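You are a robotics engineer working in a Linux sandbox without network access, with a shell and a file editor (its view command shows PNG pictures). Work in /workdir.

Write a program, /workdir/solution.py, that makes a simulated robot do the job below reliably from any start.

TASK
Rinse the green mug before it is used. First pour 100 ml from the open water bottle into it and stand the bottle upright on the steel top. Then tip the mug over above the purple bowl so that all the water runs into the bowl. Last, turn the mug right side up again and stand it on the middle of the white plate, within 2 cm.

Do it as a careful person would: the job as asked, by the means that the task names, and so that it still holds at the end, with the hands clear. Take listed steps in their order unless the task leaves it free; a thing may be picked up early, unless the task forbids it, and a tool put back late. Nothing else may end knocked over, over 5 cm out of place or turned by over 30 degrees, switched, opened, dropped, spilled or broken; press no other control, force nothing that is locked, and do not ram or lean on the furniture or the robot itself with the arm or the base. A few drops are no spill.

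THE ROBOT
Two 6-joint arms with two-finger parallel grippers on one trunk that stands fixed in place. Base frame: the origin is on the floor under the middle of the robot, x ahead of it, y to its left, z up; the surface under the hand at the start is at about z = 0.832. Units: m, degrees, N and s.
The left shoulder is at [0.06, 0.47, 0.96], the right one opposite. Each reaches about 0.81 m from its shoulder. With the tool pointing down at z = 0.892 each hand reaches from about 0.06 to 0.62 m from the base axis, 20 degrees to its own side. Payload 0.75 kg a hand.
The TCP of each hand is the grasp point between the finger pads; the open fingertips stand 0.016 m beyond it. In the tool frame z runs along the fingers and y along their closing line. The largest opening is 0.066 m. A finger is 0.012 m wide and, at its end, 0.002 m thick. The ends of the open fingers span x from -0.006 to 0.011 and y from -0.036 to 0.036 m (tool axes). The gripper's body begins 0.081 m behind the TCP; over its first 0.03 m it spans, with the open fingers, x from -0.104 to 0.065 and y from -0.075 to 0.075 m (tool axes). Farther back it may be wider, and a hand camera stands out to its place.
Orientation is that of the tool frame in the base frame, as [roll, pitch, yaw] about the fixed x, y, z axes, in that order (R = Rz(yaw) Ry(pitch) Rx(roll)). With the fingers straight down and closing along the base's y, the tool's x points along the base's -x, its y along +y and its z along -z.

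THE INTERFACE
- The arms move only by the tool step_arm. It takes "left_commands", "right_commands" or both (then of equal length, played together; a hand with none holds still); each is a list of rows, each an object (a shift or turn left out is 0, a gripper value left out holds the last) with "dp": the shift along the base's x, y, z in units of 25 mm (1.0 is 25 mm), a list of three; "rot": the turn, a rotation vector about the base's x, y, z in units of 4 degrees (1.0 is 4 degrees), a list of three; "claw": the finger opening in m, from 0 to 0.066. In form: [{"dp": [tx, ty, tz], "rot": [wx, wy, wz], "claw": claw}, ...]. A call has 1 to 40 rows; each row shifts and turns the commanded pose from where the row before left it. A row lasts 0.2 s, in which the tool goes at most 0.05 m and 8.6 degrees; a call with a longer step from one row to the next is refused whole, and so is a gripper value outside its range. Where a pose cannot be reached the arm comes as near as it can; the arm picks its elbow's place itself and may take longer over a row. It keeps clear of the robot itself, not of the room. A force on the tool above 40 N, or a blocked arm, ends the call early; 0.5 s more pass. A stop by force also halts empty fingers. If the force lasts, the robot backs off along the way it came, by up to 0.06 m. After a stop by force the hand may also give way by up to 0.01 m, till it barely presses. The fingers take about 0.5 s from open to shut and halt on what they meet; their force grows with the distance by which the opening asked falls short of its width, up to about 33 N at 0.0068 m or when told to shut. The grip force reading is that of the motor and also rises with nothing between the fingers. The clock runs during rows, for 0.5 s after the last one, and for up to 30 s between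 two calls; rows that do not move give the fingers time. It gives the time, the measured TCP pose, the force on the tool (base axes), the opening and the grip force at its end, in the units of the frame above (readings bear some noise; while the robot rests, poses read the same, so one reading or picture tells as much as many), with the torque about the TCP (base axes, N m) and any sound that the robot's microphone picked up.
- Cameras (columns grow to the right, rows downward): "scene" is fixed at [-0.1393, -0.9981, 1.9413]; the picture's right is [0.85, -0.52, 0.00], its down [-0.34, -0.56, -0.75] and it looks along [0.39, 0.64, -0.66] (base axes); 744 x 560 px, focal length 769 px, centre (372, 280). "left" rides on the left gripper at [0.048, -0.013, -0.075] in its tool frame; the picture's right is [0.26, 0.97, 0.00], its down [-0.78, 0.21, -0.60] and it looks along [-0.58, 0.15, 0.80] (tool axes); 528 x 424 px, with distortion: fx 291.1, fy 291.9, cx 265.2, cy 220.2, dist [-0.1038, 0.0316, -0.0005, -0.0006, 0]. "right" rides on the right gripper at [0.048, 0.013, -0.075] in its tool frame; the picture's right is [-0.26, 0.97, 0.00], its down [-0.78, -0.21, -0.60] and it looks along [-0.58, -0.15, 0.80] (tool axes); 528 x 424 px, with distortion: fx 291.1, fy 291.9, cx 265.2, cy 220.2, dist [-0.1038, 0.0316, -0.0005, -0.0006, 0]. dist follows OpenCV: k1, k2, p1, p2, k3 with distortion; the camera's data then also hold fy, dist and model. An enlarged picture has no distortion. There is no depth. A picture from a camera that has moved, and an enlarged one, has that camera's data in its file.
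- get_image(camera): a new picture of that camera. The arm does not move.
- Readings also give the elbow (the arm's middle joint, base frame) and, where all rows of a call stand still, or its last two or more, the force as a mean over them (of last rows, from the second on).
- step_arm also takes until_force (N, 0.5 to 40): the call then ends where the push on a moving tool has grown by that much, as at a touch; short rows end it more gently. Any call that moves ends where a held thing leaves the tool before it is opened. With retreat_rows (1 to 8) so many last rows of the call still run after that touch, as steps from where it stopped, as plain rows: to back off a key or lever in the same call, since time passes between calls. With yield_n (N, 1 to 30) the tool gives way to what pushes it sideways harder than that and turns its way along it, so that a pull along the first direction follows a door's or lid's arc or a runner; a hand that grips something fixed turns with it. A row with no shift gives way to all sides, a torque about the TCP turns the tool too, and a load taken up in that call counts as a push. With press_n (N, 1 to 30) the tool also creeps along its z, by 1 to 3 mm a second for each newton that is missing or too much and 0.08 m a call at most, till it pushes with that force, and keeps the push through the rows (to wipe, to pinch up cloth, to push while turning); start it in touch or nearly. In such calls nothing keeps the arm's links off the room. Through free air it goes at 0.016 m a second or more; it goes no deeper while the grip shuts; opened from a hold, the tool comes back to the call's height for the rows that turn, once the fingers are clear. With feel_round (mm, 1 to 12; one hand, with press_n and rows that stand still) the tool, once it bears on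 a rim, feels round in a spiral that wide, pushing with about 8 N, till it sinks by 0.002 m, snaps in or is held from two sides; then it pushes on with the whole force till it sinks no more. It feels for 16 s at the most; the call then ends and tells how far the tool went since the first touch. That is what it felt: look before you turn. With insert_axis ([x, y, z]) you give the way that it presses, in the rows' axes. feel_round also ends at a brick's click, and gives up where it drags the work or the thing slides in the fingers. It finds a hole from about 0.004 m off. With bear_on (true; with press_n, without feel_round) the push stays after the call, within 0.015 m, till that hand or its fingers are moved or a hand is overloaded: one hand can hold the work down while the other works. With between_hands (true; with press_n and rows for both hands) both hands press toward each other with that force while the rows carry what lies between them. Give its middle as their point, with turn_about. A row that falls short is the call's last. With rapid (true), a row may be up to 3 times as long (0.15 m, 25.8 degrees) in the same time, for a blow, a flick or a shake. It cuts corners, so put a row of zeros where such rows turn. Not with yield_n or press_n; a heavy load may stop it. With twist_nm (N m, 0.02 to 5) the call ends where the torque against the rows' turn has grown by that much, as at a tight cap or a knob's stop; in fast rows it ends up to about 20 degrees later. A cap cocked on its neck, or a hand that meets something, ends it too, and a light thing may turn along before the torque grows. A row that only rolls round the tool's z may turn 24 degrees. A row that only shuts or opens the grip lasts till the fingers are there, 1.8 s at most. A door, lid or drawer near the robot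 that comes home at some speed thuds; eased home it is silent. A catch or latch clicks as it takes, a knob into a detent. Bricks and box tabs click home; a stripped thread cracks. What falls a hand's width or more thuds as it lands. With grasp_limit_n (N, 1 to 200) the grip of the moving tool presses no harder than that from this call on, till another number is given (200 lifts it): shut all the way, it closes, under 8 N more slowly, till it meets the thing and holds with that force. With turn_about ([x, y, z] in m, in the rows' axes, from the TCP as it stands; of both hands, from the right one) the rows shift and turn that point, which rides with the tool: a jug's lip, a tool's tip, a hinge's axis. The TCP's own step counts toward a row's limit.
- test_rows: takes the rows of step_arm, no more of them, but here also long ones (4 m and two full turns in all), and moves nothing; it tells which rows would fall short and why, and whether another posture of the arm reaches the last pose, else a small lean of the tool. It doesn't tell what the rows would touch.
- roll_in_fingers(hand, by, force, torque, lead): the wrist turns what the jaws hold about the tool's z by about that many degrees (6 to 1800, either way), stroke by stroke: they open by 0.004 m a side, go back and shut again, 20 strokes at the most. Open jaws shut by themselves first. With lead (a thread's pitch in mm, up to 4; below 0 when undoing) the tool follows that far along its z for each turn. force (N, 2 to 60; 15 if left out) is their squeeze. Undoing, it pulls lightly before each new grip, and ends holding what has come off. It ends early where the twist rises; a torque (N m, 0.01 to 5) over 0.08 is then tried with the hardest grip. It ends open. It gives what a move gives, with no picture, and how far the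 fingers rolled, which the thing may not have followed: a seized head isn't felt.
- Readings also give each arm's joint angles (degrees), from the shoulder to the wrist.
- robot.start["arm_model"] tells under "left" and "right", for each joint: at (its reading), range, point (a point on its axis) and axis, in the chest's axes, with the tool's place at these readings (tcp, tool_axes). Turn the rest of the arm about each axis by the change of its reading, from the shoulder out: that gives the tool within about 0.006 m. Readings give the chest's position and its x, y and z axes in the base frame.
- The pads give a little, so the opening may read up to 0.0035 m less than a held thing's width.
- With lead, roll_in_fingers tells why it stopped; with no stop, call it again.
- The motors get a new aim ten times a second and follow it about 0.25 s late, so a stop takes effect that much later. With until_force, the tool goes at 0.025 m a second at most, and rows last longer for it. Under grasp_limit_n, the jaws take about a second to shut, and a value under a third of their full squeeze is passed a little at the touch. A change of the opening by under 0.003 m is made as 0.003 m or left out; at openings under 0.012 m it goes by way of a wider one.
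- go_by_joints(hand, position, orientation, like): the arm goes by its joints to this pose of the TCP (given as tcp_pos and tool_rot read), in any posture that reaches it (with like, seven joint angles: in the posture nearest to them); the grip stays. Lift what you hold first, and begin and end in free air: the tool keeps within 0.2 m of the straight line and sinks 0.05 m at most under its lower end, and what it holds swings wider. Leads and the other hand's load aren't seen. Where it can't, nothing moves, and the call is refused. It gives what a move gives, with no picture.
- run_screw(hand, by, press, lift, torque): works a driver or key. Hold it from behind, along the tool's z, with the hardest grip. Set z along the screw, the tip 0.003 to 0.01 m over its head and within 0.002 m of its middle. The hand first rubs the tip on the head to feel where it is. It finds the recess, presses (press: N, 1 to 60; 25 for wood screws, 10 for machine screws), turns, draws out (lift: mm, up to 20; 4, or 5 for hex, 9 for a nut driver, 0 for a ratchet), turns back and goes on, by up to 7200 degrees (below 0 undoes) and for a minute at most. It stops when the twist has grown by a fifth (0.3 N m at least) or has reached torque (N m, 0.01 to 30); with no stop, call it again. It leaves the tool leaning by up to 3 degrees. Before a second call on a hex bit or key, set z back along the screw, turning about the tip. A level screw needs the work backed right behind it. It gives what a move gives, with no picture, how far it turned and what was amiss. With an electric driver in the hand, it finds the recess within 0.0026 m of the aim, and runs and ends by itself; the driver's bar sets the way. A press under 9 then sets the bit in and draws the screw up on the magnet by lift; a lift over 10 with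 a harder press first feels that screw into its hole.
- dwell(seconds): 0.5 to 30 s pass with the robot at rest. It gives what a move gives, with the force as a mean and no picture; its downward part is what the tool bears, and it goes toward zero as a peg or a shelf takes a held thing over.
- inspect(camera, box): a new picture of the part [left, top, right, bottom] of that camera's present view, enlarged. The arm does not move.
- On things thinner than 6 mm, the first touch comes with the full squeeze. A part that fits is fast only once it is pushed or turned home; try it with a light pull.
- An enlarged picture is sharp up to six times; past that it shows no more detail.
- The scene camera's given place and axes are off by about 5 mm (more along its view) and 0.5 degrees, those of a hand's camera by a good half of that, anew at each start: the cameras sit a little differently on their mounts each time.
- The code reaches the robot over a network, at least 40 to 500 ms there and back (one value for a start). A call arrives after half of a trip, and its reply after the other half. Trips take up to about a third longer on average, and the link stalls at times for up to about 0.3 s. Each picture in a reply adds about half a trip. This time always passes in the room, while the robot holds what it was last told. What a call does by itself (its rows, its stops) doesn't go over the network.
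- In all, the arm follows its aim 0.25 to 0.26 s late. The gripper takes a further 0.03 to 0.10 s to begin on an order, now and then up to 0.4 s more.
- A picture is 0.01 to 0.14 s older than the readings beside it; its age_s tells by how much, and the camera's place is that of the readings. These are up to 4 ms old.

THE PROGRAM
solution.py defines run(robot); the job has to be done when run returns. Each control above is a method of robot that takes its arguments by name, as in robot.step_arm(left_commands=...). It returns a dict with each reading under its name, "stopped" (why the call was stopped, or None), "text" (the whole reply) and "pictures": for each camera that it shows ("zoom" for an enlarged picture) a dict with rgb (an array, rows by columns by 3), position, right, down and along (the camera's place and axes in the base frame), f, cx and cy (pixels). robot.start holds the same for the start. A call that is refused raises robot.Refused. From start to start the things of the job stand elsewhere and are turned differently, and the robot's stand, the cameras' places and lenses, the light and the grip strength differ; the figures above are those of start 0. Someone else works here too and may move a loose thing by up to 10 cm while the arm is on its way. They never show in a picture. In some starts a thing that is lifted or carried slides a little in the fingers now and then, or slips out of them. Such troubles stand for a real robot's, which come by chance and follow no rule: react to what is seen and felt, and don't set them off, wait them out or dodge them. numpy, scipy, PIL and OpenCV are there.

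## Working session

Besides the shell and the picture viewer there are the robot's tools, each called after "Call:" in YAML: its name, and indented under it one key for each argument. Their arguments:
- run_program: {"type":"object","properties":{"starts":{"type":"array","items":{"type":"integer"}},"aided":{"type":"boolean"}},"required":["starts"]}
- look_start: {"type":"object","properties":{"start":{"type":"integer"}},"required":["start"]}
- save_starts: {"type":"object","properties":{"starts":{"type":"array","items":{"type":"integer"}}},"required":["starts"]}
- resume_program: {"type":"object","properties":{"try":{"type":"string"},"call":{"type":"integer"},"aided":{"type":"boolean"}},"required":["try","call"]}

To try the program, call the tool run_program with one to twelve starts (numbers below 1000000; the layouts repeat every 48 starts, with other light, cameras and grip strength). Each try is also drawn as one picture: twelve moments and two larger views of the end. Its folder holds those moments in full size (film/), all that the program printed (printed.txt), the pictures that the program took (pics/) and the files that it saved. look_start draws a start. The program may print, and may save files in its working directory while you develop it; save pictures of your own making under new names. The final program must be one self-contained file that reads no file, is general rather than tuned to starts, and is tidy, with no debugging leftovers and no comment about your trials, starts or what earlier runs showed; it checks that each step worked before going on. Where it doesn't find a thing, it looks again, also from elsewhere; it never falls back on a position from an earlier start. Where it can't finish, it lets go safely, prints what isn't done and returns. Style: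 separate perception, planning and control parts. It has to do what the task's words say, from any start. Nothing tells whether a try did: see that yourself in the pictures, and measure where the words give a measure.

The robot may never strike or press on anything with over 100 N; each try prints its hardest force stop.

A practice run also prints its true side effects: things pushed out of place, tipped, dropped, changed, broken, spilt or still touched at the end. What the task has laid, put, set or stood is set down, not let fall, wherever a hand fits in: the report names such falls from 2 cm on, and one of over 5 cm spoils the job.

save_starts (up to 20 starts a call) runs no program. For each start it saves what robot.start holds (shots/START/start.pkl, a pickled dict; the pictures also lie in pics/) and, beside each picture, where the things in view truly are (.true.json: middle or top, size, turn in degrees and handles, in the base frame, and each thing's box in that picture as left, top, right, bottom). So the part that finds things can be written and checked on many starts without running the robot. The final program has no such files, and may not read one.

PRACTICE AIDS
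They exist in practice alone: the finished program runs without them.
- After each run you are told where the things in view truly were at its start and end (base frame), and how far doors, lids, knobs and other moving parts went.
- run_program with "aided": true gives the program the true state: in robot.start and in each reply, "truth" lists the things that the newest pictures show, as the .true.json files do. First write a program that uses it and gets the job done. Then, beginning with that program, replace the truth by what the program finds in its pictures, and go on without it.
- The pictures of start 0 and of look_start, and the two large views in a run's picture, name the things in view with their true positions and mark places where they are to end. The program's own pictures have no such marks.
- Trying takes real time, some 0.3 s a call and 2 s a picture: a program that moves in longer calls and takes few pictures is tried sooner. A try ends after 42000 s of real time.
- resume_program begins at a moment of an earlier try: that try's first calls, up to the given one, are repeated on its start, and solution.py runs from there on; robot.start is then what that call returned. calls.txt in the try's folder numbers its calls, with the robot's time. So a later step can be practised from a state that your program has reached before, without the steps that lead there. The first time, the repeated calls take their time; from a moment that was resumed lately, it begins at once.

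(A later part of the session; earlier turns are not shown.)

```bash
cd /workdir && cat src/d_shapes.py src/e_find.py
```

```text
# ======================================================================================
# Perception: what the things look like
# ======================================================================================

Contrast = namedtuple("Contrast", "inner outer image strength")
Contrast.__doc__ = """Pairs of points, with x towards the camera, between which a map falls by about
`strength`; without outer points the fall is taken to the picture's median. A thing has a set of
contrasts for each way it can look; they tell roughly where it is, and its edges tell exactly."""


def round_edge(pose, radius, height, angles, image, strength, outward=(0.001, 0.0)):
    return Edge(pose(circle(radius, height, angles)),
                pose(circle(radius + outward[0], height + outward[1], angles)), image, strength)


class Mug:
    """Green mug with a white inside; its handle lies along its x."""
    name, radius, height, grid, view_radius = "mug", 0.039, 0.095, 0.005, 0.062
    foot_radius = 0.037
    white_rim = (0.0376, 0.0935)                 # radius and height at which white turns green
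    handle = np.array([[0.045, 0, 0.079], [0.052, 0, 0.0805], [0.059, 0, 0.079], [0.065, 0, 0.074],
                       [0.069, 0, 0.067], [0.071, 0, 0.058]])       # upper part of its middle line
    handle_width = 0.015

    @classmethod
    def contrasts(cls):
        front, around = np.linspace(-75, 75, 9), np.arange(0.0, 360.0, 30.0)
        wall = np.concatenate([circle(0.0388, height, front) for height in (0.09, 0.075)])
        flanks = np.array([[0.0, side, height] for height in (0.05, 0.065, 0.08) for side in (-1, 1)])
        from_aside = [Contrast(wall, None, "green", 0.4),
                      Contrast(wall, circle(0.026, 0.095, np.tile(front, 2)), "green", 0.4),
                      Contrast(flanks * [1, 0.033, 1] + [0.02, 0, 0], flanks * [1, 0.049, 1], "green", 0.3),
                      Contrast(circle(0.032, 0.095, around), circle(0.039, 0.085, 0 * around), "pale", 40.0)]
        from_above = [Contrast(circle(0.0385, 0.093, around), circle(radius, 0.093, around), "green_nearby", 0.15)
                      for radius in (0.028, 0.05)]
        return [from_aside, from_above]

    @classmethod
    def edges(cls, view, pose):
        eye = pose.inverse()(view.camera.p)
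        edges = [round_edge(pose, *cls.white_rim, np.arange(0.0, 360.0, 4.0), view.pale, 30.0)]
        flare = (cls.radius - cls.foot_radius) / cls.height
        heights = np.linspace(0.012, 0.088, 20)[:, None]
        grazing = (cls.foot_radius + eye[2] * flare) / np.hypot(eye[0], eye[1])
        for side in (-1, 1):
            angle = azimuth_of(eye) + side * np.degrees(np.arccos(min(grazing, 1.0)))
            wall = (cls.foot_radius + flare * heights) * heading(angle) + heights * UP
            edges.append(Edge(pose(wall), pose(wall + 0.001 * heading(angle)), view.green_paint, 10.0,
                              grazing < 0.6))
        return edges

    @classmethod
    def handle_edges(cls, view, pose):
        """The handle's two flanks, as they show from above."""
        line = np.concatenate([np.linspace(a, b, 3, endpoint=False) for a, b in zip(cls.handle, cls.handle[1:])])
        return [Edge(pose(line + [0, side * cls.handle_width / 2, 0]), pose(line + [0, side * cls.handle_width, 0]),
                     view.green_paint, 12.0) for side in (-1, 1)]


class Bowl:
    name, radius, height, grid, view_radius = "bowl", 0.108, 0.095, 0.008, 0.135

    @classmethod
    def contrasts(cls):
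        far, near = np.linspace(80, 280, 16), np.linspace(-60, 60, 6)
        return [[Contrast(circle(0.098, 0.095, far), circle(0.118, 0.095, far), "purple", 0.3),
                 Contrast(circle(0.085, 0.095, near), None, "purple", 0.3)]]

    @classmethod
    def edges(cls, view, pose):
        far = azimuth_of(pose.inverse()(view.camera.p)) + np.linspace(65, 295, 80)
        return [round_edge(pose, cls.radius, cls.height - 0.002, far, view.purple, 0.2)]


class Plate:
    name, radius, height, grid, view_radius = "plate", 0.134, 0.025, 0.008, 0.16
    well_height = 0.009

    @classmethod
    def contrasts(cls):
        around = np.arange(0.0, 360.0, 15.0)
        return [[Contrast(circle(0.125, 0.024, around), circle(0.143, 0.025, around), "light", 0.3),
                 Contrast(circle(0.08, 0.012, around[::2]), None, "light", 0.3)]]

    @classmethod
    def edges(cls, view, pose):
        return [round_edge(pose, cls.radius, cls.height - 0.002, np.arange(0.0, 360.0, 3.0), view.smooth[..., 2].copy(), 25.0)]


class Lid:
    name, radius, height, grid = "lid", 0.016, 0.013, 0.004

    @classmethod
    def contrasts(cls):
        around = np.arange(0.0, 360.0, 45.0)
        return [[Contrast(circle(0.003, 0.013, around), None, "yellow", 0.8),
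                 Contrast(circle(0.011, 0.013, around), circle(0.028, 0.008, around), "yellow", 0.8)]]


class Bottle:
    """Clear bottle, known by the yellow ring round its neck."""
    name, radius, height, grid, view_radius = "bottle", 0.032, 0.213, 0.003, 0.05
    ring_radius, ring_heights = 0.0155, (0.197, 0.201)
    mouth_radius = 0.012

    @classmethod
    def contrasts(cls):
        near = np.linspace(-120, 120, 12)
        ring = circle(0.0145, 0.199, near)
        return [[Contrast(ring, None, "yellow", 0.5),
                 Contrast(ring, circle(0.022, 0.193, near), "yellow", 0.4),
                 Contrast(ring, circle(0.004, 0.207, near), "yellow", 0.4)]]

    @classmethod
    def edges(cls, view, pose):
        eye = pose.inverse()(view.camera.p)
        low, high = cls.ring_heights
        near_height, far_height = (low, high) if eye[2] > high else (high, low)
        near, far = azimuth_of(eye) + np.linspace(-88, 88, 30), azimuth_of(eye) + np.linspace(92, 130, 8)
        return [round_edge(pose, cls.ring_radius, near_height, near, view.yellow_paint, 25.0),
                round_edge(pose, cls.ring_radius, far_height, far, view.yellow_paint, 25.0),
                round_edge(pose, cls.ring_radius, far_height, 2 * azimuth_of(eye) - far, view.yellow_paint, 25.0)]


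# ======================================================================================
# Perception: finding things
# ======================================================================================

def lattice(low, high, step):
    axes = [np.arange(a, b + 1e-9, c) for a, b, c in zip(low, high, np.broadcast_to(step, 3))]
    return np.stack(np.meshgrid(*axes, indexing="ij"), axis=-1).reshape(-1, 3)


def contrast_scores(view, contrasts, places, R, stride=1):
    """For each place, how well all of these contrasts show in the picture (1 at best)."""
    towards = (view.camera.p - places) @ R
    towards = unit(towards * [1, 1, 0] + 1e-9)
    frames = np.stack([towards, np.cross(UP, towards), np.broadcast_to(UP, towards.shape)], axis=1) @ R.T
    scores = []
    for contrast in contrasts:
        image = getattr(view, contrast.image)
        inner = view.project(places[:, None] + contrast.inner[::stride] @ frames)
        shown, outside = view.shows(inner), np.median(image[::4, ::4])
        if contrast.outer is not None:
            outer = view.project(places[:, None] + contrast.outer[::stride] @ frames)
            shown, outside = shown & view.shows(outer), view.sample(image, outer)
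        fall = (view.sample(image, inner) - outside) / contrast.strength
        merit = 0.9 * np.clip(fall, -1, 1) + 0.033 * np.clip(fall, -3, 3)
        scores.append(np.sum(merit * shown, axis=1) / np.maximum(shown.sum(axis=1), 0.7 * shown.shape[1]))
    return np.exp(np.mean(np.log(np.maximum(scores, 0.01)), axis=0))


def candidates(view, shape, places, R=np.eye(3), count=3, least=0.25):
    """The likeliest distinct poses of a thing among these places, best first."""
    uv = view.project(places + R[:, 2] * shape.height)
    margin = 0.3 * view.size * (shape.radius > 0.1)
    places = places[np.all((uv > -margin) & (uv < view.size + margin), axis=1)]
    if len(places) == 0:
        return []
    looks = shape.contrasts()
    places = np.concatenate([places[np.argsort(-contrast_scores(view, look, places, R, stride=3))[:1200]] for look in looks])
    scores, found = np.max([contrast_scores(view, look, places, R) for look in looks], axis=0), []
    while len(found) < count and scores.max() > least:
        best = places[np.argmax(scores)]
        found.append(Pose(R, best))
        found[-1].score = scores.max()  #DBG
        scores = np.where(np.linalg.norm(places - best, axis=1) < shape.radius + 0.03, 0.0, scores)
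    return found


def refine(view, shape, pose, shift, tilt, with_handle=False):
    """Fit a thing's pose to its edges. `shift` (m, along each axis) and `tilt` are the leeway."""
    pivot = pose(shape.height * UP)

    def pose_at(x):
        return Pose(pose.R @ rot_z(x[5]), pose.p).turned(pose.R @ [x[3], x[4], 0.0], pivot).shifted(x[:3])

    def edges_at(x):
        trial = pose_at(x)
        return shape.edges(view, trial) + (shape.handle_edges(view, trial) if with_handle else [])

    scale = view.pixels_per_metre(pivot)
    widest = np.clip(1.6 * shape.grid * scale, 4.0, 40.0)
    sigma = [*np.broadcast_to(shift, 3), tilt, tilt, 6.0]
    fit = fit_edges(view, edges_at, np.zeros(6), sigma, np.geomspace(widest, 3.0, 5), noise=max(0.6, 0.00025 * scale))
    return Fit(pose_at(fit.value), fit.support, fit.spread)


FINGER_CORNERS = np.array([[0.0157, 0.0124, -0.015], [0.0094, 0.0002, 0.0148],     # outward of the pad's face
                           [-0.0007, 0.0, 0.0147], [-0.0074, 0.0, -0.020]])


def finger_hulls(width):
    """Points in the tool frame whose hulls cover what the two fingers hide."""
    outline = np.array([[0.0125, -0.002, 0.018], [-0.003, -0.002, 0.018], [0.0125, 0.004, 0.018], [0.029, 0.030, -0.05],
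                        [0.021, -0.002, -0.03], [-0.016, -0.002, -0.05], [-0.016, 0.03, -0.05]])
    return [(outline + [0, width / 2, 0]) * [1, side, 1] for side in (-1, 1)]


def mount_error(view, width):
    """How far a hand's camera sits from its given place, judged by the fingers in its picture.

    `view` is in the tool frame.
    """
    def edges_at(error):
        edges = []
        for side in (-1, 1):
            corners = (FINGER_CORNERS + [0, width / 2, 0]) * [1, side, 1] - error
            for a, b, shares, outward in ((1, 0, np.linspace(0.12, 1, 16), [0, 0, 1]), (1, 2, np.linspace(0.2, 0.8, 5), [0, -side, 0]),
                                          (2, 3, np.linspace(0.1, 1, 16), [0, -side, 0])):
                line = corners[a] + shares[:, None] * (corners[b] - corners[a])
                edges.append(Edge(line, line + 0.002 * np.array(outward), view.dark, 0.35))
        return edges

    fit = fit_edges(view, edges_at, np.zeros(3), [0.0025] * 3, (20, 12, 6, 3), noise=0.8)
    print("mount", fit.value * 1e3, fit.support)  #DBG
    return fit.value if fit.support > 0.5 else np.zeros(3)


def handle_yaw(view, mug):
    """The mug's pose turned so that its x lies along the handle, seen from above; or None."""
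    turns = np.arange(0.0, 360.0, 2.0)
    line = Mug.handle[1:5]

    def greenness(side):
        points = np.stack([mug((line + [0, side, 0]) @ rot_z(turn).T) for turn in turns])
        uv = view.project(points)
        return np.where(view.shows(uv), np.clip(view.sample(view.green, uv) / 0.4, 0.0, 1.3), 0.0).mean(axis=1)

    scores = (greenness(-0.003) + greenness(0.003) - greenness(-0.012) - greenness(0.012)) / 2
    print("    handle score", scores.max().round(2))  #DBG
    return Pose(mug.R @ rot_z(turns[np.argmax(scores)]), mug.p) if scores.max() > 0.35 else None
```

```bash
cd /workdir && cat src/f_kin.py src/g_plan.py
```

```text
# ======================================================================================
# Planning: kinematics and clearance
# ======================================================================================

FINGERTIP = np.array([0.004, 0.0, 0.015])        # midway between the fingers' ends, in the tool frame


class Trouble(Exception):
    """A step did not work out."""


class Linkage:
    """Kinematics and rough body of one arm."""
    UPPER_ARM, FOREARM, HAND, ELBOW_OFFSET = 0.3059, 0.300, 0.1997, 11.31
    LOW = np.array([-175.0, -104.0, 2.0, -175.0, -105.0, -175.0])
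    HIGH = np.array([175.0, 70.0, 178.0, 175.0, 126.0, 175.0])

    def __init__(self, side):
        self.sign = 1.0 if side == "right" else -1.0
        self.shoulder = np.array([0.06, -0.47 * self.sign, 0.96])
        self.camera = np.array([0.048, 0.013 * self.sign, -0.075])
        self.hand_balls = np.array(                                # x, y, z, radius in the tool frame
            [[0.003, side * 0.034, 0.008, 0.008] for side in (-1, 1)]
            + [[0.004, side * 0.040, -0.018, 0.013] for side in (-1, 1)]
            + [[0.000, side * 0.045, -0.055, 0.021] for side in (-1, 1)]
            + [[0.000, y, -0.100, 0.022] for y in (-0.056, -0.02, 0.02, 0.056)]
            + [[0.047, 0.013 * self.sign, -0.090, 0.022], [-0.082, 0.0, -0.112, 0.031], [-0.045, 0.0, -0.12, 0.02],
               [0.0, 0.0, -0.135, 0.036], [0.0, 0.0, -0.17, 0.036]])

    def chain(self, q):
        """Elbow, wrist and tool pose at these joint angles."""
        base = rot_z(self.sign * q[0])
        elbow = self.shoulder + base @ rot_y(q[1] + self.ELBOW_OFFSET)[:, 2] * self.UPPER_ARM
        forearm = base @ rot_y(q[1] + q[2])
        wrist = elbow + forearm[:, 2] * self.FOREARM
        R = forearm @ rot_z(self.sign * q[3]) @ rot_y(q[4]) @ rot_z(self.sign * q[5])
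        return elbow, wrist, Pose(R, wrist + self.HAND * R[:, 2])

    def tool(self, q):
        return self.chain(q)[2]

    def postures(self, tool):
        """The two joint vectors that give this tool pose, whatever their limits; none if too far."""
        reach = tool.p - self.HAND * tool.axis - self.shoulder
        span, a, b = np.linalg.norm(reach), self.UPPER_ARM, self.FOREARM
        if not 0.05 < span < a + b - 1e-4:
            return []
        azimuth = azimuth_of(reach)
        lean = np.degrees(np.arccos(reach[2] / span) - np.arccos((a * a + span * span - b * b) / (2 * a * span)))
        bend = 180.0 - np.degrees(np.arccos((a * a + b * b - span * span) / (2 * a * b)))
        M = (rot_z(azimuth) @ rot_y(lean + bend)).T @ tool.R
        return [np.array([self.sign * azimuth, lean - self.ELBOW_OFFSET, bend + self.ELBOW_OFFSET,
                          self.sign * azimuth_of(flip * M[:, 2]), flip * np.degrees(np.arccos(np.clip(M[2, 2], -1, 1))),
                          self.sign * azimuth_of(flip * M[2, :] * [-1, 1, 0])]) for flip in (1, -1)]

    def slack(self, q):
        """Degrees left to the nearest joint limit; 2.5 mm of unused reach count as one."""
        span = (self.UPPER_ARM + self.FOREARM) * np.cos(np.radians(q[2] - self.ELBOW_OFFSET) / 2)
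        return min(np.min(q - self.LOW), np.min(self.HIGH - q), (0.603 - span) / 0.0025, 160.0 - q[2])

    def track(self, start, tools):
        """Joint vectors that follow these tool poses from `start` on, or None where they can't."""
        path = [start]
        for tool in tools:
            options = [path[-1] + wrap(q - path[-1]) for q in self.postures(tool)]
            q = min(options, key=lambda q: np.abs(q - path[-1]).sum(), default=None)
            if q is None or self.slack(q) < min(0.0, self.slack(start)) - 0.5 or np.abs(q - path[-1]).max() > 40.0:
                return None
            path.append(q)
        return path[1:]

    def balls(self, q):
        """The arm as balls: rows of x, y, z, radius."""
        elbow, wrist, tool = self.chain(q)
        links = np.concatenate([np.linspace(self.shoulder, elbow, 5)[2:], np.linspace(elbow, wrist, 7)[1:]])
        return np.concatenate([np.column_stack([links, np.full(len(links), 0.04)]), placed(self.hand_balls, tool)])


def placed(balls, pose):
    return np.column_stack([pose(balls[:, :3]), balls[:, 3]])


def lathe(profile):
    """Balls that line a round thing, from rows of (radius, height)."""
    points = np.concatenate([circle(radius - 0.006, height, np.arange(0.0, 360.0, 45.0)) for radius, height in profile])
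    return np.column_stack([points, np.full(len(points), 0.007)])


BODIES = {Mug: lathe([(0.037, 0.007), (0.038, 0.05), (0.039, 0.088)]),
          Bottle: lathe([(0.032, 0.007), (0.032, 0.07), (0.032, 0.135), (0.023, 0.16), (0.015, 0.185), (0.015, 0.206)])}

POSTS = {Mug: [(0.0, 0.039, 0.095), (0.06, 0.018, 0.085)],       # upright cylinders: x, radius, height
         Bottle: [(0.0, 0.032, 0.16), (0.0, 0.02, 0.213)],
         Bowl: [(0.0, 0.125, 0.095)], Plate: [(0.0, 0.134, 0.025)], Lid: [(0.0, 0.016, 0.013)]}


class Room:
    """What a moving arm has to keep clear of."""
    WALL_X = 0.875
    TAP = np.array([0.76, -0.72, 0.16, 0.36])                      # x, y, radius, height

    def __init__(self, things, other_arm=None):
        self.things, self.other_arm = things, other_arm
        self.posts = np.array([self.TAP] + [[*pose([x, 0.0, 0.0])[:2], radius, height] for shape, pose in things.items()
                                            for x, radius, height in POSTS[shape]])

    def without(self, *shapes):
        return Room({shape: pose for shape, pose in self.things.items() if shape not in shapes}, self.other_arm)

    def clearance(self, balls, with_top=True):
        points, radii = balls[:, :3], balls[:, 3]
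        aside = np.linalg.norm(points[:, None, :2] - self.posts[:, :2], axis=2) - self.posts[:, 2]
        above = points[:, None, 2] - TOP_Z - self.posts[:, 3]
        outside = np.hypot(np.maximum(aside, 0), np.maximum(above, 0)) + np.minimum(np.maximum(aside, above), 0)
        gaps = [outside.min(axis=1), self.WALL_X - points[:, 0]]
        if with_top:
            gaps.append(points[:, 2] - TOP_Z)
        if self.other_arm is not None:
            apart = np.linalg.norm(points[:, None] - self.other_arm[:, :3], axis=2) - self.other_arm[:, 3]
            gaps.append(apart.min(axis=1) - 0.02)
        return float(np.min(np.array(gaps) - radii))


def glide(*poses, step=0.02, turn=6.0):
    """Closely spaced poses along straight lines through these; the first is left out."""
    path = []
    for a, b in zip(poses, poses[1:]):
        distance, angle = a.gap(b)
        count = int(np.ceil(max(distance / step, angle / turn, 1e-6)))
        path += [a.toward(b, k / count) for k in range(1, count + 1)]
    return path


def joint_line(*postures, step=6.0):
    path = []
    for a, b in zip(postures, postures[1:]):
        path += list(np.linspace(a, b, int(np.abs(b - a).max() / step) + 2)[1:])
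    return path


def free_route(linkage, room, start, goal, margin=0.04):
    """Postures between which an empty arm swings from `start` to `goal`, or None."""
    def raised(q, by):
        return q - [0.0, by, 0.3 * by, 0.0, 0.0, 0.0]

    needed = min(margin, *(room.clearance(linkage.balls(q)) - 0.005 for q in (start, goal)))
    routes = [[goal]] + [[raised(start, by), raised(goal, by), goal] for by in (12.0, 25.0, 40.0)]
    for route in routes:
        if all(linkage.slack(q) > -0.5 + min(0.0, linkage.slack(start)) and room.clearance(linkage.balls(q)) > needed
               for q in joint_line(start, *route)):
            return route
    return None


def pointing(azimuth, pitch, camera_above):
    """Tool orientation with the fingers towards `azimuth`, `pitch` below level, closing level."""
    return rot_z(azimuth) @ rot_y(90.0 + pitch) @ rot_z(180.0 if camera_above else 0.0)


def gazing(linkage, target, azimuth, elevation, distance, above_fingers=0.0):
    """Tool pose whose camera sees `target` between the fingertips, or some degrees above them."""
    R = pointing(azimuth, elevation - 26.0 + above_fingers, camera_above=True)
    sight = R @ rot_y(above_fingers) @ unit(FINGERTIP - linkage.camera)
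    return Pose(R, target - distance * sight - R @ linkage.camera)


# ======================================================================================
# Planning: the moves of the job
# ======================================================================================

Trial = namedtuple("Trial", "ease postures")
Trial.__doc__ = """How much room a path leaves to joint limits and things (1: ample), and its postures."""
IMPOSSIBLE = Trial(-1.0, None)

SAFE_FRONT_X = 0.32                              # the top surely reaches this near
STEEP_PITCHES, LOW_PITCHES = (70.0, 80.0, 60.0, 90.0, 50.0, 42.0), (40.0, 47.0, 55.0)
BOTTLE_GRIP_HEIGHT = 0.122
BOTTLE_APPROACH = ((0.15, 0.175), (0.07, 0.175), (0.0, 0.175))     # short of the axis, height
POUR_TILTS = np.arange(0.0, 111.0, 10.0)
TIP_TILTS = np.arange(0.0, 141.0, 10.0)
TIPS = ((0.0, 0.0, 12.0, 1), (0.0, -15.0, 20.0, 1), (0.025, -15.0, 15.0, 1),       # short of the bowl's middle,
        (0.04, -15.0, 12.0, 1), (0.0, 0.0, 12.0, -1), (0.025, -15.0, 15.0, -1))     # slant, turn of the hand, side


def try_path(linkage, room, tools, start=None, load=None):
    """Try a path through these tool poses, from `start` or else from the better posture.

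    `load` is what the hand holds, as balls in the tool frame.
    """
    tools = [tools[0]] + glide(*tools, step=0.035, turn=11.0)
    best = IMPOSSIBLE
    for first in linkage.postures(tools[0]) if start is None else [start]:
        path = linkage.track(first, tools) if start is not None or linkage.slack(first) > 0 else None
        if path is None:
            continue
        gap = min(room.clearance(linkage.balls(q)) for q in path)
        if load is not None:
            gap = min(gap, *(room.clearance(placed(load, tool), with_top=False) for tool in tools))
        ease = min(gap / 0.028, min(map(linkage.slack, path)) / 10.0, 0.2 + min(abs(q[4]) for q in path) / 18.0)
        best = max(best, Trial(ease, path), key=lambda trial: trial.ease)
    return best


def first_good(options, what):
    """The first of these (ease, plan) pairs with ample room, else the roomiest that will do."""
    best = (0.3, None)
    for option in options:
        best = max(best, option, key=lambda pair: pair[0])
        if best[0] >= 0.95:
            break
    print("    plan", what, round(best[0], 2))  #DBG
    if best[1] is None:
        raise Trouble(f"found no way to {what}")
    return best[1]


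def bearing(linkage, place):
    return azimuth_of(place - linkage.shoulder)


def lifted_clear(room, tool, balls, gap):
    """The tool pose raised until these balls, given in its frame, clear everything by `gap`."""
    for _ in range(40):
        if room.clearance(placed(balls, tool)) >= gap:
            break
        tool = tool.shifted(0.005 * UP)
    return tool


def load_of(shape, in_hand):
    return placed(BODIES[shape], in_hand)


def gaze_options(linkage, room, target, elevation, distance, turns, above_fingers=0.0):
    for turn in turns:
        tool = gazing(linkage, target, bearing(linkage, target) + turn, elevation, distance, above_fingers)
        trial = try_path(linkage, room, [tool])
        yield trial.ease, trial.postures and trial.postures[0]


def handle_grasp(pitch):
    """Tool pose, in the mug's frame, with the fingers flat along the handle's two flanks."""
    R = pointing(180.0, pitch, camera_above=True)
    fingertip = [np.interp(pitch, [40.0, 70.0, 90.0], values) for values in ([0.050, 0.054, 0.064], [0, 0, 0], [0.05, 0.046, 0.042])]
    return Pose(R, fingertip - R @ FINGERTIP)


def handle_approach(linkage, mug, pitch):
    """Two tool poses that show rim and handle, one just above the handle, and the grasp."""
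    grasp, sight = handle_grasp(pitch), pointing(180.0, pitch + 22.0, camera_above=True)[:, 2]
    looks = [Pose(grasp.R, [0.015, 0.0, 0.09] - distance * sight - grasp.R @ (linkage.camera * [1, 0, 1])) for distance in (0.185, 0.145)]
    return [mug @ tool for tool in (*looks, grasp.shifted([0.012, 0.0, 0.05]), grasp)]


def carry_path(tool, goal, lift):
    return [tool, tool.shifted(lift * UP), goal.shifted(lift * UP), goal]


def mug_move_options(linkage, room, mug, goal):
    """Ways to take the mug from above and stand it at `goal`: first posture, pitch and lift."""
    room = room.without(Mug)
    for pitch in STEEP_PITCHES:
        grasp = handle_grasp(pitch)
        for lift in (0.06, 0.13):
            tools = handle_approach(linkage, mug, pitch)[:-1] + carry_path(mug @ grasp, goal @ grasp, lift)
            trial = try_path(linkage, room, tools + handle_approach(linkage, goal, pitch)[-2::-1], load=load_of(Mug, grasp.inverse()))
            yield trial.ease, trial.postures and (trial.postures[0], pitch, lift)


def tip_path(room, linkage, in_hand, yaw, direction, short):
    """Tool poses that turn the held mug over towards `direction`, its lip over the bowl."""
    lip = circle(Mug.radius, Mug.height, direction - yaw)
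    balls = np.concatenate([linkage.hand_balls, load_of(Mug, in_hand)])
    bowl, path = room.things[Bowl].p, []
    for tilt in TIP_TILTS:
        R = from_rotvec(tilt * heading(direction + 90.0)) @ rot_z(yaw)
        back = (short + 0.07 * max(0.0, 1.0 - tilt / 45.0)) * heading(bearing(linkage, bowl))
        place = bowl - back - 0.012 * heading(direction) + (Bowl.height + 0.03) * UP
        path.append(lifted_clear(room, Pose(R, place - R @ lip) @ in_hand.inverse(), balls, 0.03))
    return path


def plate_path(linkage, tool, in_hand, plate, turn):
    """Tool poses that take the held mug from where it is to the middle of the plate."""
    goal = standing(plate.p, bearing(linkage, plate.p) + 180.0 + turn, TOP_Z + Plate.well_height) @ in_hand.inverse()
    return [tool, Pose(goal.R, [*goal.p[:2], tool.p[2]]), goal.shifted(0.06 * UP), goal]


def tip_options(linkage, room, before, in_hand, start=None):
    """Ways to go on from the tool poses `before` and empty the held mug over the bowl."""
    room, load = room.without(Mug), load_of(Mug, in_hand)
    for short, slant, turn, side in TIPS:
        ahead = bearing(linkage, room.things[Bowl].p) + side * turn
        tipping = tip_path(room, linkage, in_hand, ahead + 180.0, ahead - side * (90.0 - slant), short)
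        upright = standing((before[-1] @ in_hand).p, (before[-1] @ in_hand).yaw, (tipping[0] @ in_hand).p[2])
        way = [upright @ in_hand.inverse(), tipping[0]]
        trial = try_path(linkage, room, before + way + tipping[1:], start, load)
        yield trial.ease, trial.postures and (trial.postures[0], way, tipping)


def bottle_grasp(azimuth, short=0.0, height=BOTTLE_GRIP_HEIGHT):
    return Pose(pointing(azimuth, 0.0, camera_above=False), height * UP - short * heading(azimuth))


def pour_pose(mug, ahead, tilt, lip_height):
    """Pose of the bottle as it leans to the left of `ahead`, its mouth nearing the mug's middle."""
    towards = heading(ahead + 90.0)
    R = from_rotvec(-tilt * heading(ahead)) @ rot_z(ahead)
    short = 0.012 + 0.13 * max(0.0, 1.0 - tilt / 50.0)
    return Pose(R, mug.p - short * towards + lip_height * UP - R @ [0.0, Bottle.mouth_radius, Bottle.height])


def lip_heights(linkage, room, ahead):
    """For each of the pouring tilts, how high the bottle's lip has to be for all to stay clear."""
    grasp, mug = bottle_grasp(0.0), room.things[Mug]
    balls = np.concatenate([linkage.hand_balls, load_of(Bottle, grasp.inverse())])
    heights = []
    for tilt in POUR_TILTS:
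        lowest = max(Mug.height + 0.025, Bottle.height * np.cos(np.radians(tilt)))
        tool = pour_pose(mug, ahead, tilt, lowest) @ grasp
        gap = np.interp(tilt, [40.0, 60.0], [0.045, 0.028])
        rise = max(lifted_clear(room.without(Mug), tool, balls, gap).p[2], lifted_clear(room, tool, balls, 0.018).p[2])
        heights.append(lowest + rise - tool.p[2])
    return np.maximum.accumulate(heights[::-1])[::-1]


Pour = namedtuple("Pour", "ahead lip_heights")


def pour_options(linkage, room, before=(), start=None):
    """Ways to go on from the tool poses `before` and pour from the held bottle into the mug."""
    room, mug, grasp = room.without(Bottle), room.things[Mug], bottle_grasp(0.0)
    for turn in (-10.0, -25.0, 5.0, -40.0, 20.0):
        ahead = bearing(linkage, mug.p) + turn
        pour = Pour(ahead, lip_heights(linkage, room, ahead))
        tools = [pour_pose(mug, ahead, *pair) @ grasp for pair in zip(POUR_TILTS, pour.lip_heights)]
        trial = try_path(linkage, room.without(Mug), [*before, *tools], start, load_of(Bottle, grasp.inverse()))
        yield trial.ease, trial.postures and (trial.postures[0], pour)


def bottle_options(linkage, room):
    """Ways to take the bottle so that it can be poured: first posture and azimuth of the fingers."""
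    bottle = room.things[Bottle]
    for turn in (30.0, 45.0, 60.0, 75.0, 90.0, 105.0, 15.0, 0.0, -30.0, -60.0):
        azimuth = bearing(linkage, bottle.p) + turn
        tools = [standing(bottle.p) @ bottle_grasp(azimuth, *stage) for stage in BOTTLE_APPROACH]
        tools += [standing(bottle.p) @ bottle_grasp(azimuth), tools[-1].shifted(0.03 * UP)]
        if try_path(linkage, room.without(Bottle), tools).ease > 0.3:
            ease, plan = max(pour_options(linkage, room, tools), key=lambda pair: pair[0])
            yield ease, plan and (plan[0], azimuth)


def watch_options(linkage, room):
    """Postures from which a hand's camera sees into the mug while it is filled."""
    rim = room.things[Mug](Mug.height * UP)
    return gaze_options(linkage, room, rim, 60.0, 0.29, (35.0, 25.0, 50.0, -30.0, 65.0, -50.0))


def rinse_options(linkage, room, mug):
    """Ways to take the filled mug so that it can be emptied: first posture and pitch."""
    for pitch in LOW_PITCHES:
        tools = handle_approach(linkage, mug, pitch)
        if try_path(linkage, room.without(Mug), tools).ease > 0.3:
            for ease, plan in tip_options(linkage, room, tools, handle_grasp(pitch).inverse()):
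                yield ease, plan and (plan[0], pitch)


def best_ease(options, enough=0.95):
    best = -1.0
    for ease, _ in options:
        best = max(best, ease)
        if best >= enough:
            break
    return best


def filling_ease(left, right, room, mug):
    """How well the mug can be filled, watched and taken up again where it stands."""
    room = Room({**room.things, Mug: mug})
    if any(best_ease(options, 0.3) < 0.3 for options in (pour_options(right, room), watch_options(left, room),
                                                         rinse_options(left, room, mug))):
        return -1.0
    return best_ease(bottle_options(right, room))


def filling_place_options(left, right, room):
    """Free places on the top, between the things, at which the mug can be filled."""
    mug, others = room.things[Mug], room.without(Mug)
    centres = np.array([pose.p for pose in room.things.values()])
    places = lattice(np.minimum(centres.min(axis=0), [SAFE_FRONT_X, 1.0, 1.0]), centres.max(axis=0), 0.015)
    gaps = np.array([others.clearance(np.array([[*place, Mug.radius]]), with_top=False) for place in places])

    def distances(point):
        return np.linalg.norm((places - point)[:, :2], axis=1)

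    cost = (0.3 * distances(mug.p) + 3.0 * np.maximum(0.06 - gaps, 0.0)
            + 2.5 * np.maximum(distances(right.shoulder) - 0.70, 0.0) + 2.0 * np.maximum(distances(left.shoulder) - 0.64, 0.0)
            + 2.0 * np.maximum(0.24 - distances(room.things[Bottle].p), 0.0))
    cost[gaps < 0.03] = np.inf
    for _ in range(14):
        if np.isinf(cost.min()):
            return
        place, gap = places[np.argmin(cost)], gaps[np.argmin(cost)]
        cost[distances(place) < 0.04] = np.inf
        for turn in (40.0, 65.0, 20.0):
            goal = standing(place, bearing(left, place) + 180.0 + turn)
            ease = min(best_ease(mug_move_options(left, room, mug, goal)), gap / 0.045)
            if ease > 0.3:
                yield min(ease, filling_ease(left, right, room, goal)), goal
                break
```

```bash
cd /workdir && cat src/h_arm.py src/i_job.py; cat dev/build.py dev/dbg.py dev/p1.py dev/p2.py dev/mont.py dev/base.py dev/t3.py
```

```text
# ======================================================================================
# Control: arms and cameras
# ======================================================================================

class Blocked(Trouble):
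    """A move was stopped by a force or a lost hold."""


class Arm:
    """One arm. Its joints are soft and stick, so commands are made to lead the wanted pose."""
    STICTION = np.array([0.15, 0.55, 0.4, 0.2, 0.2, 0.2])          # degrees that a joint trails by
    OPEN = 0.066

    def __init__(self, robot, side):
        self.robot, self.side, self.linkage = robot, side, Linkage(side)
        self.read(robot.start)
        self.command, self.lead, self.direction = self.pose, np.zeros(6), np.zeros(6)

    def read(self, reply):
        reading = {key[len(self.side) + 1:]: value for key, value in reply.items() if key.startswith(self.side)}
        self.pose = Pose(Rotation.from_euler("xyz", reading["tool_rot"], degrees=True).as_matrix(), reading["tcp_pos"])
        self.width, self.force = reading["width"], np.array(reading["ft_force"])
        self.joints = self.nearest_posture(self.pose, np.delete(reading["joint angles"], 2))
        self.stopped = reply.get("stopped")

    def nearest_posture(self, tool, near):
        options = [near + wrap(q - near) for q in self.linkage.postures(tool)]
        return next((q for q in options if np.abs(q - near).max() < 8.0), near)

    def balls(self):
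        return self.linkage.balls(self.joints)

    def rest(self, seconds):
        self.read(self.robot.dwell(seconds=seconds))

    def send(self, commands, **options):
        """Play commanded tool poses, one to a row."""
        for first in range(0, len(commands), 40):
            batch = commands[first:first + 40]
            rows = [{"dp": ((b.p - a.p) / 0.025).tolist(), "rot": (to_rotvec(b.R @ a.R.T) / 4.0).tolist()}
                    for a, b in zip([self.command] + batch, batch)]
            self.read(self.robot.step_arm(**{self.side + "_commands": rows}, **options))
            if self.stopped:
                self.command = self.linkage.tool(self.joints + self.lead)
                return
            self.command = batch[-1]
        self.lead = self.nearest_posture(self.command, self.joints + self.lead) - self.joints

    def follow(self, tools, **options):
        """Lead the tool through these closely spaced poses."""
        path = self.linkage.track(self.joints, tools)
        if path is None:
            raise Trouble(f"the {self.side} arm cannot follow its path")
        commands, before, was = [self.command], self.joints, self.direction
        for q in path:
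            moving = np.abs(q - before) > 0.06
            self.direction, before = np.where(moving, np.sign(q - before), self.direction), np.where(moving, q, before)
            commands.append(self.linkage.tool(q + self.lead + self.STICTION * (self.direction - was)))
        self.send(glide(*commands, step=0.045, turn=8.0), **options)
        if self.stopped and "until_force" not in options:
            raise Blocked(f"the {self.side} arm was stopped: {self.stopped}")

    def move(self, *tools, step=0.02, turn=6.0):
        self.follow(glide(self.pose, *tools, step=step, turn=turn))

    def settle(self, tool, within=0.002, tries=4):
        """Work off what the joints' friction has left of the way to this pose."""
        for _ in range(tries):
            distance, angle = self.pose.gap(tool)
            if distance < within and angle < 1.5:
                break
            self.move(tool, step=0.01)
        print("    settled", self.side, np.round((self.pose.p - tool.p) * 1e3, 1), round(self.pose.gap(tool)[1], 1), _, "lead", self.lead.round(1))  #DBG

    def swing(self, route):
        """Go by the joints through these postures; a leg that is refused is gone in halves."""
        for goal in route:
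            tool, start = self.linkage.tool(goal), self.joints
            try:
                self.read(self.robot.go_by_joints(hand=self.side, position=tool.p.tolist(), orientation=euler_of(tool.R),
                                                  like=np.insert(goal, 2, 0.0).tolist()))
            except self.robot.Refused as refusal:
                print("    refused", refusal)  #DBG
                if np.abs(goal - start).max() < 15.0:
                    raise Trouble(f"the {self.side} arm cannot swing there: {refusal}") from refusal
                self.swing([(start + goal) / 2, goal])
                continue
            self.direction = np.sign(np.round(goal - start))
            self.command, self.lead = tool, np.clip(goal - self.joints, -2.0, 2.0)
            if self.stopped:
                self.command = self.linkage.tool(self.joints + self.lead)
                raise Blocked(f"the {self.side} arm was stopped: {self.stopped}")

    def grip(self, width, force=200.0):
        self.read(self.robot.step_arm(**{self.side + "_commands": [{"claw": width}, {}, {}]}, grasp_limit_n=force))

    def lower_to_touch(self, depth):
        """Lower the tool by at most `depth` until it is held up. Tells whether it was."""
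        goal = self.pose.shifted(-depth * UP)
        for _ in range(8):
            height = self.pose.p[2]
            self.follow(glide(Pose(goal.R, [*goal.p[:2], height]), goal, step=0.003), until_force=4.0)
            print("    touch", self.side, self.pose.p, self.force, self.stopped)  #DBG
            if not self.stopped:
                return False
            if height - self.pose.p[2] < 0.0025:
                return True
        return False


class Camera:
    """The scene camera, or the camera on an arm's hand."""

    def __init__(self, robot, arm=None):
        self.robot, self.arm, self.name = robot, arm, arm.side if arm else "scene"
        self.first = View(robot.start["pictures"][self.name], arm.pose.inverse() if arm else Pose())
        self.mount_error = mount_error(self.first, arm.width) if arm else None

    def view(self, picture):
        if self.arm is None:
            return View(picture)
        tool = self.arm.pose
        return View(picture, Pose(p=tool.R @ self.mount_error), [tool(hull) for hull in finger_hulls(self.arm.width)])

    def look(self):
        return self.view(self.robot.get_image(camera=self.name)["pictures"][self.name])

    def look_closely(self, centre, radius):
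        """An enlarged picture of the ball with this centre and radius."""
        local = self.arm.pose.inverse()(centre) if self.arm else centre
        size = self.first.size
        half = np.clip(radius * self.first.pixels_per_metre(local), size[1] / 12, size[1] / 2) * size / size[1]
        middle = np.clip(self.first.project(local), half, size - half)
        box = np.concatenate([middle - half, middle + half]).round().astype(int).tolist()
        return self.view(self.robot.inspect(camera=self.name, box=box)["pictures"]["zoom"])


# ======================================================================================
# Control: the job
# ======================================================================================

WORK_AREA = ([0.17, -0.58, TOP_Z], [0.88, 0.55, TOP_Z])
LOOKOUTS = {"left": ((0.33, 0.27), (0.42, 0.0), (0.66, 0.22)),      # middles of what a hand's camera surveys
            "right": ((0.36, -0.27), (0.42, -0.05), (0.36, -0.42))}
HANDLE_OPENING = 0.05


class Lost(Trouble):
    """A thing is not, or no longer, where it was expected."""


def levelled(view, pose):
    """Where on the top a thing stands, taking its seeming tilt for an error of the camera."""
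    upright = pose.turned(np.degrees(np.cross(pose.axis, UP)), view.camera.p)
    return standing(upright.p, upright.yaw)


class Job:
    def __init__(self, robot):
        self.left, self.right = Arm(robot, "left"), Arm(robot, "right")
        self.scene = Camera(robot)
        self.cameras = {arm: Camera(robot, arm) for arm in (self.left, self.right)}
        self.things = {}

    def room(self, arm):
        return Room(dict(self.things), (self.right if arm is self.left else self.left).balls())

    def go_to(self, arm, posture):
        route = free_route(arm.linkage, self.room(arm), arm.joints, posture)
        if route is None:
            raise Trouble(f"the {arm.side} arm has no free way")
        arm.swing(route)

    # ---- looking ----

    def sight(self, camera, shape, places, R=np.eye(3), view=None):
        """The thing's pose as this camera sees it among these places, or None."""
        view = view or camera.look()
        shift, tilt = ([0.02, 0.02, 0.0005], 0.7) if camera is self.scene else (0.02, 4.0)
        for guess in candidates(view, shape, places, R):
            close = camera.look_closely(guess(0.85 * shape.height * UP), shape.view_radius)
            fit = refine(close, shape, guess, shift, tilt)
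            print("  sight", camera.name, shape.name, round(guess.score, 2), guess.p, "fit", fit.value.p, round(fit.value.tilt, 1), round(fit.support, 2), fit.spread * [1e3, 1e3, 1e3, 1, 1, 1])  #DBG
            draw(close, shape.edges(close, fit.value), shape.name)  #DBG
            if fit.support > 0.55:
                return fit.value
        return None

    def sight_near(self, camera, shape, pose, reach=0.13):
        """Look for a thing around where it was; a hand's camera also sees it too high or low."""
        spread = np.array([reach, reach, 0.0 if camera is self.scene else 0.03])
        places = pose.p + lattice(-spread, spread, [shape.grid, shape.grid, 0.015])
        return self.sight(camera, shape, places)

    def find(self, shape):
        """Search for a thing with the scene camera, then with the hands' cameras."""
        self.things.pop(shape, None)
        pose = self.sight(self.scene, shape, lattice(*WORK_AREA, shape.grid))
        if pose is None:
            raise Trouble(f"the {shape.name} was not found")
        self.things[shape] = standing(pose.p)

    def look_at_handle(self):
        """Find how the mug is turned, from above."""
        arm, camera, mug = self.left, self.cameras[self.left], self.things[Mug]
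        self.go_to(arm, first_good(gaze_options(arm.linkage, self.room(arm), mug(0.09 * UP), 76.0, 0.27,
                                                (35.0, 60.0, 20.0, -35.0), above_fingers=9.0), "look at the mug"))
        seen = self.sight_near(camera, Mug, mug)
        if seen is None:
            raise Lost("the mug is not where it was")
        view = camera.look_closely(seen(0.08 * UP), 0.085)
        seen = handle_yaw(view, seen)
        if seen is None:
            raise Lost("the mug's handle does not show")
        draw(view, Mug.edges(view, seen) + Mug.handle_edges(view, seen), "handle")  #DBG
        self.things[Mug] = standing(mug.p, seen.yaw)
        return seen

    # ---- the mug ----

    def take_mug(self, posture, pitch, seen):
        """Grip the mug by its handle. Gives its pose in the tool frame."""
        arm, camera = self.left, self.cameras[self.left]
        self.go_to(arm, posture)
        for stage in (1, 2):
            body = self.sight_near(camera, Mug, seen, 0.13 if stage == 1 else 0.03)
            if body is None:
                raise Lost("the mug is not where it was")
            view = camera.look_closely(body(0.08 * UP), 0.085)
            fit = refine(view, Mug, handle_yaw(view, body), 0.003, 1.0, with_handle=True)
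            seen = fit.value
            print("  handle", seen.p, seen.yaw, to_rotvec(seen.R @ rot_z(-seen.yaw)), fit.support, fit.spread * [1e3, 1e3, 1e3, 1, 1, 1])  #DBG
            draw(view, Mug.edges(view, seen) + Mug.handle_edges(view, seen), "handle")  #DBG
            tools = handle_approach(arm.linkage, seen, pitch)
            if stage == 1:
                arm.move(tools[1])
                arm.settle(tools[1], within=0.004)
        arm.grip(HANDLE_OPENING)
        arm.move(tools[2])
        arm.settle(tools[2], within=0.004)
        arm.move(tools[3], step=0.01)
        arm.settle(tools[3])
        camera.look()  #DBG
        in_hand = arm.pose.inverse() @ seen
        arm.grip(0.0)
        print("  gripped", arm.width)  #DBG
        return in_hand
import sys,glob
final='--final' in sys.argv; extra=[a for a in sys.argv[1:] if a!='--final']
text=''.join(open(f).read() for f in sorted(glob.glob('/workdir/src/*.py')))
if final: text=''.join(l for l in text.splitlines(True) if '#DBG' not in l)
else: text+='\n\n'+open('/workdir/dev/dbg.py').read()
for f in extra: text+='\n\n'+open(f).read()
open('/workdir/solution.py','w').write(text); compile(text,'solution.py','exec'); print(len(text.splitlines()),'lines')
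np.set_printoptions(precision=4,suppress=True,linewidth=200)
_N=[0]
def draw(view,edges,tag):
    im=np.ascontiguousarray(view.rgb[:,:,::-1].astype(np.uint8))
    im[view.free<.5]//=2
    for e in edges:
        ok=np.broadcast_to(e.in_sight,len(e.points))
        for u,k in zip(view.project(e.points),ok):
            if k and np.abs(u).max()<3000: cv2.circle(im,(int(u[0]*8-4),int(u[1]*8-4)),6,(0,0,255),-1,cv2.LINE_AA,3)
    _N[0]+=1; cv2.imwrite('d%03d_%s.jpg'%(_N[0],tag),im)
def truth_of(robot,*names,camera='scene'):
    T={t['name'].split()[-1]:t for t in robot.get_image(camera=camera).get('truth',[])}
    for n in names: print('   TRUTH',{k:v for k,v in T.get(n,{}).items() if k not in('box',)})
    return T
import builtins
_log=open('log.txt','w')
def print(*a):
    s=' '.join(map(str,a)); _log.write(s+'\n'); _log.flush()
    if s.startswith('@@') or not s.startswith((' ','mount')): builtins.print(s)
def rel_truth(robot,arm,tag):
    T=truth_of(robot); m=T.get('mug',{}); print('  ',tag,'tool',arm.pose.p,'w',arm.width,'F',arm.force,'mug',m.get('centre'),m.get('yaw'),m.get('tilt'),m.get('foot_top_z'),m.get('handles'))
def run(robot):
    j=Job(robot); L=j.left; cam=j.cameras[L]
    T=truth_of(robot,'mug','plate','bowl','bottle')
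    for s in (Mug,Plate,Bowl): j.find(s)
    j.things[Bottle]=standing(T['bottle']['centre'])
    seen=j.look_at_handle()
    goal=first_good(filling_place_options(L.linkage,j.right.linkage,j.room(L)),'place')
    q,pitch,lift=first_good(mug_move_options(L.linkage,j.room(L),j.things[Mug],goal),'move'); print(goal.p,goal.yaw,pitch,lift)
    ih=j.take_mug(q,pitch,seen); cam.look(); rel_truth(robot,L,'gripped')
    t0=L.pose; tg=(goal@j.things[Mug].inverse())@t0
    P=carry_path(t0,tg,lift); L.move(P[1],step=.01); cam.look(); rel_truth(robot,L,'lifted')
    L.move(P[2]); L.settle(P[2],.004); cam.look(); rel_truth(robot,L,'carried')
    L.move(tg.shifted(.025*UP),step=.01); print(L.lower_to_touch(.05)); cam.look(); rel_truth(robot,L,'down')
    L.grip(HANDLE_OPENING); seen=L.pose@ih; L.move(*handle_approach(L.linkage,seen,pitch)[-2::-1]); rel_truth(robot,L,'left')
    j.things[Mug]=goal; L.grip(.066)
    j.go_to(L,first_good(watch_options(L.linkage,j.room(L)),'watch')); j.sight_near(cam,Mug,goal)
    q,pitch=first_good(rinse_options(L.linkage,j.room(L),goal),'rinse')
    ih=j.take_mug(q,pitch,goal); cam.look(); rel_truth(robot,L,'gripped')
    _,way,tip=first_good(tip_options(L.linkage,j.room(L),[L.pose],ih,L.joints),'tip')
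    L.move(L.pose.shifted(.04*UP),step=.01); cam.look(); rel_truth(robot,L,'lifted')
    L.move(*way); cam.look(); rel_truth(robot,L,'over')
    L.move(*tip[1:10],turn=4); cam.look(); rel_truth(robot,L,'90')
    L.move(*tip[10:],turn=4); cam.look(); rel_truth(robot,L,'140')
    L.move(*tip[::-1]); cam.look(); rel_truth(robot,L,'back')
    P=plate_path(L.linkage,L.pose,ih,j.things[Plate],30); L.move(*P[1:3]); L.settle(P[2],.004); cam.look(); rel_truth(robot,L,'plate')
    L.move(P[3].shifted(.025*UP),step=.01); print(L.lower_to_touch(.05)); cam.look(); rel_truth(robot,L,'down')
    L.grip(HANDLE_OPENING); seen=L.pose@ih; L.move(*handle_approach(L.linkage,seen,pitch)[-2::-1]); rel_truth(robot,L,'left')
TIP=[None]
_hg=handle_grasp
def handle_grasp(pitch):
    if TIP[0] is None: return _hg(pitch)
    R=pointing(180.,pitch,True); return Pose(R,np.array([TIP[0][0],0,TIP[0][1]])-R@FINGERTIP)
def rel_truth(robot,arm,tag):
    T=truth_of(robot); m=T.get('mug',{}); print('@@',tag,'tool',arm.pose.p,'w',arm.width,'mug',m.get('centre'),m.get('yaw'),m.get('tilt'),m.get('foot_top_z'))
def run(robot):
    j=Job(robot); L=j.left; cam=j.cameras[L]
    T=truth_of(robot)
    for s in (Mug,Plate,Bowl): j.find(s)
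    j.things[Bottle]=standing(T['bottle']['centre'])
    seen=j.look_at_handle()
    goal=first_good(filling_place_options(L.linkage,j.right.linkage,j.room(L)),'place')
    TIP[0]=(.044,.046)
    q,pitch,lift=first_good(mug_move_options(L.linkage,j.room(L),j.things[Mug],goal),'move'); print(goal.p,goal.yaw,pitch,lift)
    ih=j.take_mug(q,pitch,seen); rel_truth(robot,L,'gripped')
    t0=L.pose; tg=(goal@j.things[Mug].inverse())@t0
    P=carry_path(t0,tg,lift); L.move(P[1],step=.01); rel_truth(robot,L,'lifted')
    L.move(P[2]); L.settle(P[2],.004); rel_truth(robot,L,'carried')
    L.move(tg.shifted(.025*UP),step=.01); L.lower_to_touch(.05)
    L.grip(HANDLE_OPENING); seen=L.pose@ih; L.move(*handle_approach(L.linkage,seen,pitch)[-2::-1]); L.grip(.066)
    j.things[Mug]=goal
    for pitch,r,h in((45,.042,.063),(42,.042,.054),(55,.0425,.055),(35,.0415,.062)):
        TIP[0]=(r,h); print('@@',pitch,r,h)
        t=try_path(L.linkage,j.room(L).without(Mug),handle_approach(L.linkage,goal,pitch))
        ih=j.take_mug(t.postures[0],pitch,seen); t0=L.pose; rel_truth(robot,L,'gripped')
        L.move(t0.shifted(.06*UP),step=.01); rel_truth(robot,L,'lifted')
        L.move(t0.shifted(.12*UP),t0.shifted(.06*UP),t0.shifted(.12*UP),t0.shifted(.06*UP),step=.03); L.rest(8); cam.look(); rel_truth(robot,L,'shaken')
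        L.move(t0.shifted(.025*UP),step=.01); L.lower_to_touch(.05)
        L.grip(HANDLE_OPENING); seen=L.pose@ih; L.move(*handle_approach(L.linkage,seen,pitch)[-2::-1]); L.grip(.066)
import sys,cv2,numpy as np
def montage(ims,cols,scale=1.0):
    ims=[cv2.resize(i,None,fx=scale,fy=scale,interpolation=cv2.INTER_AREA) if scale!=1 else i for i in ims]
    h=max(i.shape[0] for i in ims); w=max(i.shape[1] for i in ims)
    rows=(len(ims)+cols-1)//cols
    out=np.zeros((rows*h,cols*w,3),np.uint8)
    for k,i in enumerate(ims):
        out[k//cols*h:k//cols*h+i.shape[0],k%cols*w:k%cols*w+i.shape[1]]=i
    return out
if __name__=='__main__':
    out,cols,scale=sys.argv[1],int(sys.argv[2]),float(sys.argv[3])
    ims=[]
    for f in sys.argv[4:]:
        i=cv2.imread(f); cv2.putText(i,f[-32:],(4,16),0,0.55,(0,0,255),2); ims.append(i)
    cv2.imwrite(out,montage(ims,cols,scale))
import sys,pickle,json,glob,time,os; sys.path.insert(0,'/workdir/dev')
for f in sorted(glob.glob('/workdir/src/*.py')): exec(compile(open(f).read(),f,'exec'))
from tools import load,montage,facing
np.set_printoptions(precision=3,suppress=True,linewidth=200)
def shot(s):
    r=pickle.load(open(f'/workdir/shots/{s}/start.pkl','rb')); T={}
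    for c in('scene','left','right'):
        for t in json.load(open(f'/workdir/shots/{s}/pics/000_{c}.true.json'))['things']: T[t['name'].split()[-1]]=t
    return r,T
exec(open('/workdir/dev/base.py').read())
import builtins
L=Linkage('left');R=Linkage('right'); log=[]
def fg(o,w):
    n=[0]
    def cnt():
        for x in o: n[0]+=1; yield x
    best=(-1,None)
    for x in cnt():
        best=max(best,x,key=lambda p:p[0])
        if best[0]>=.95: break
    log.append('%s %.2f/%d'%(w,best[0],n[0])); return best[1]
def things_of(s):
    r,T=shot(s); th={Mug:standing(np.array(T['mug']['centre'])+[0,.019,0],-90),Bowl:standing(T['bowl']['centre']),Plate:standing(T['plate']['centre']),Bottle:standing(T['bottle']['centre'])}
    if 'lid' in T: th[Lid]=standing(T['lid']['centre'])
    return th
if __name__=='__main__':
  for s in eval(sys.argv[1]):
    t=time.time(); th=things_of(s); room=Room(th); log.clear()
    g=fg(filling_place_options(L,R,room),'place')
    if g is None: print(s,log); continue
    mv=fg(mug_move_options(L,room,th[Mug],g),'move'); th[Mug]=g; room=Room(th)
    w=fg(watch_options(L,room),'watch'); b=fg(bottle_options(R,Room(th,L.balls(w))),'bot'); p=fg(pour_options(R,Room(th,L.balls(w))),'pour'); ri=fg(rinse_options(L,room,g),'rinse')
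    print(s,g.p[:2],round(level_distance(g.p,R.shoulder),2),round(level_distance(g.p,th[Plate].p)-.172,3),mv and mv[1:],b and round(b[1]),ri and ri[1],*[l for l in log if float(l.split()[1].split('/')[0])<.95],'%.0fs'%(time.time()-t))
```

```bash
cd /workdir && python3 dev/mont.py /tmp/m.jpg 3 0.7 runs/017_start7/pics/014_left.png runs/017_start7/d006_mug.jpg runs/017_start7/d007_handle.jpg runs/017_start7/pics/018_left.png runs/017_start7/d008_mug.jpg runs/017_start7/pics/020_zoom.png; cat runs/017_start7/calls.txt
```

```text
1 0.1 s get_image
2 0.3 s get_image
3 0.7 s inspect
4 0.9 s get_image
5 1.1 s inspect
6 1.4 s get_image
7 1.6 s inspect
8 4.5 s go_by_joints
9 4.7 s get_image
10 4.9 s inspect
11 5.1 s inspect
12 7.5 s go_by_joints
13 7.6 s get_image
14 7.9 s inspect
15 8.1 s inspect
16 9.2 s step_arm
17 9.3 s get_image
18 9.5 s inspect
19 9.7 s inspect
```

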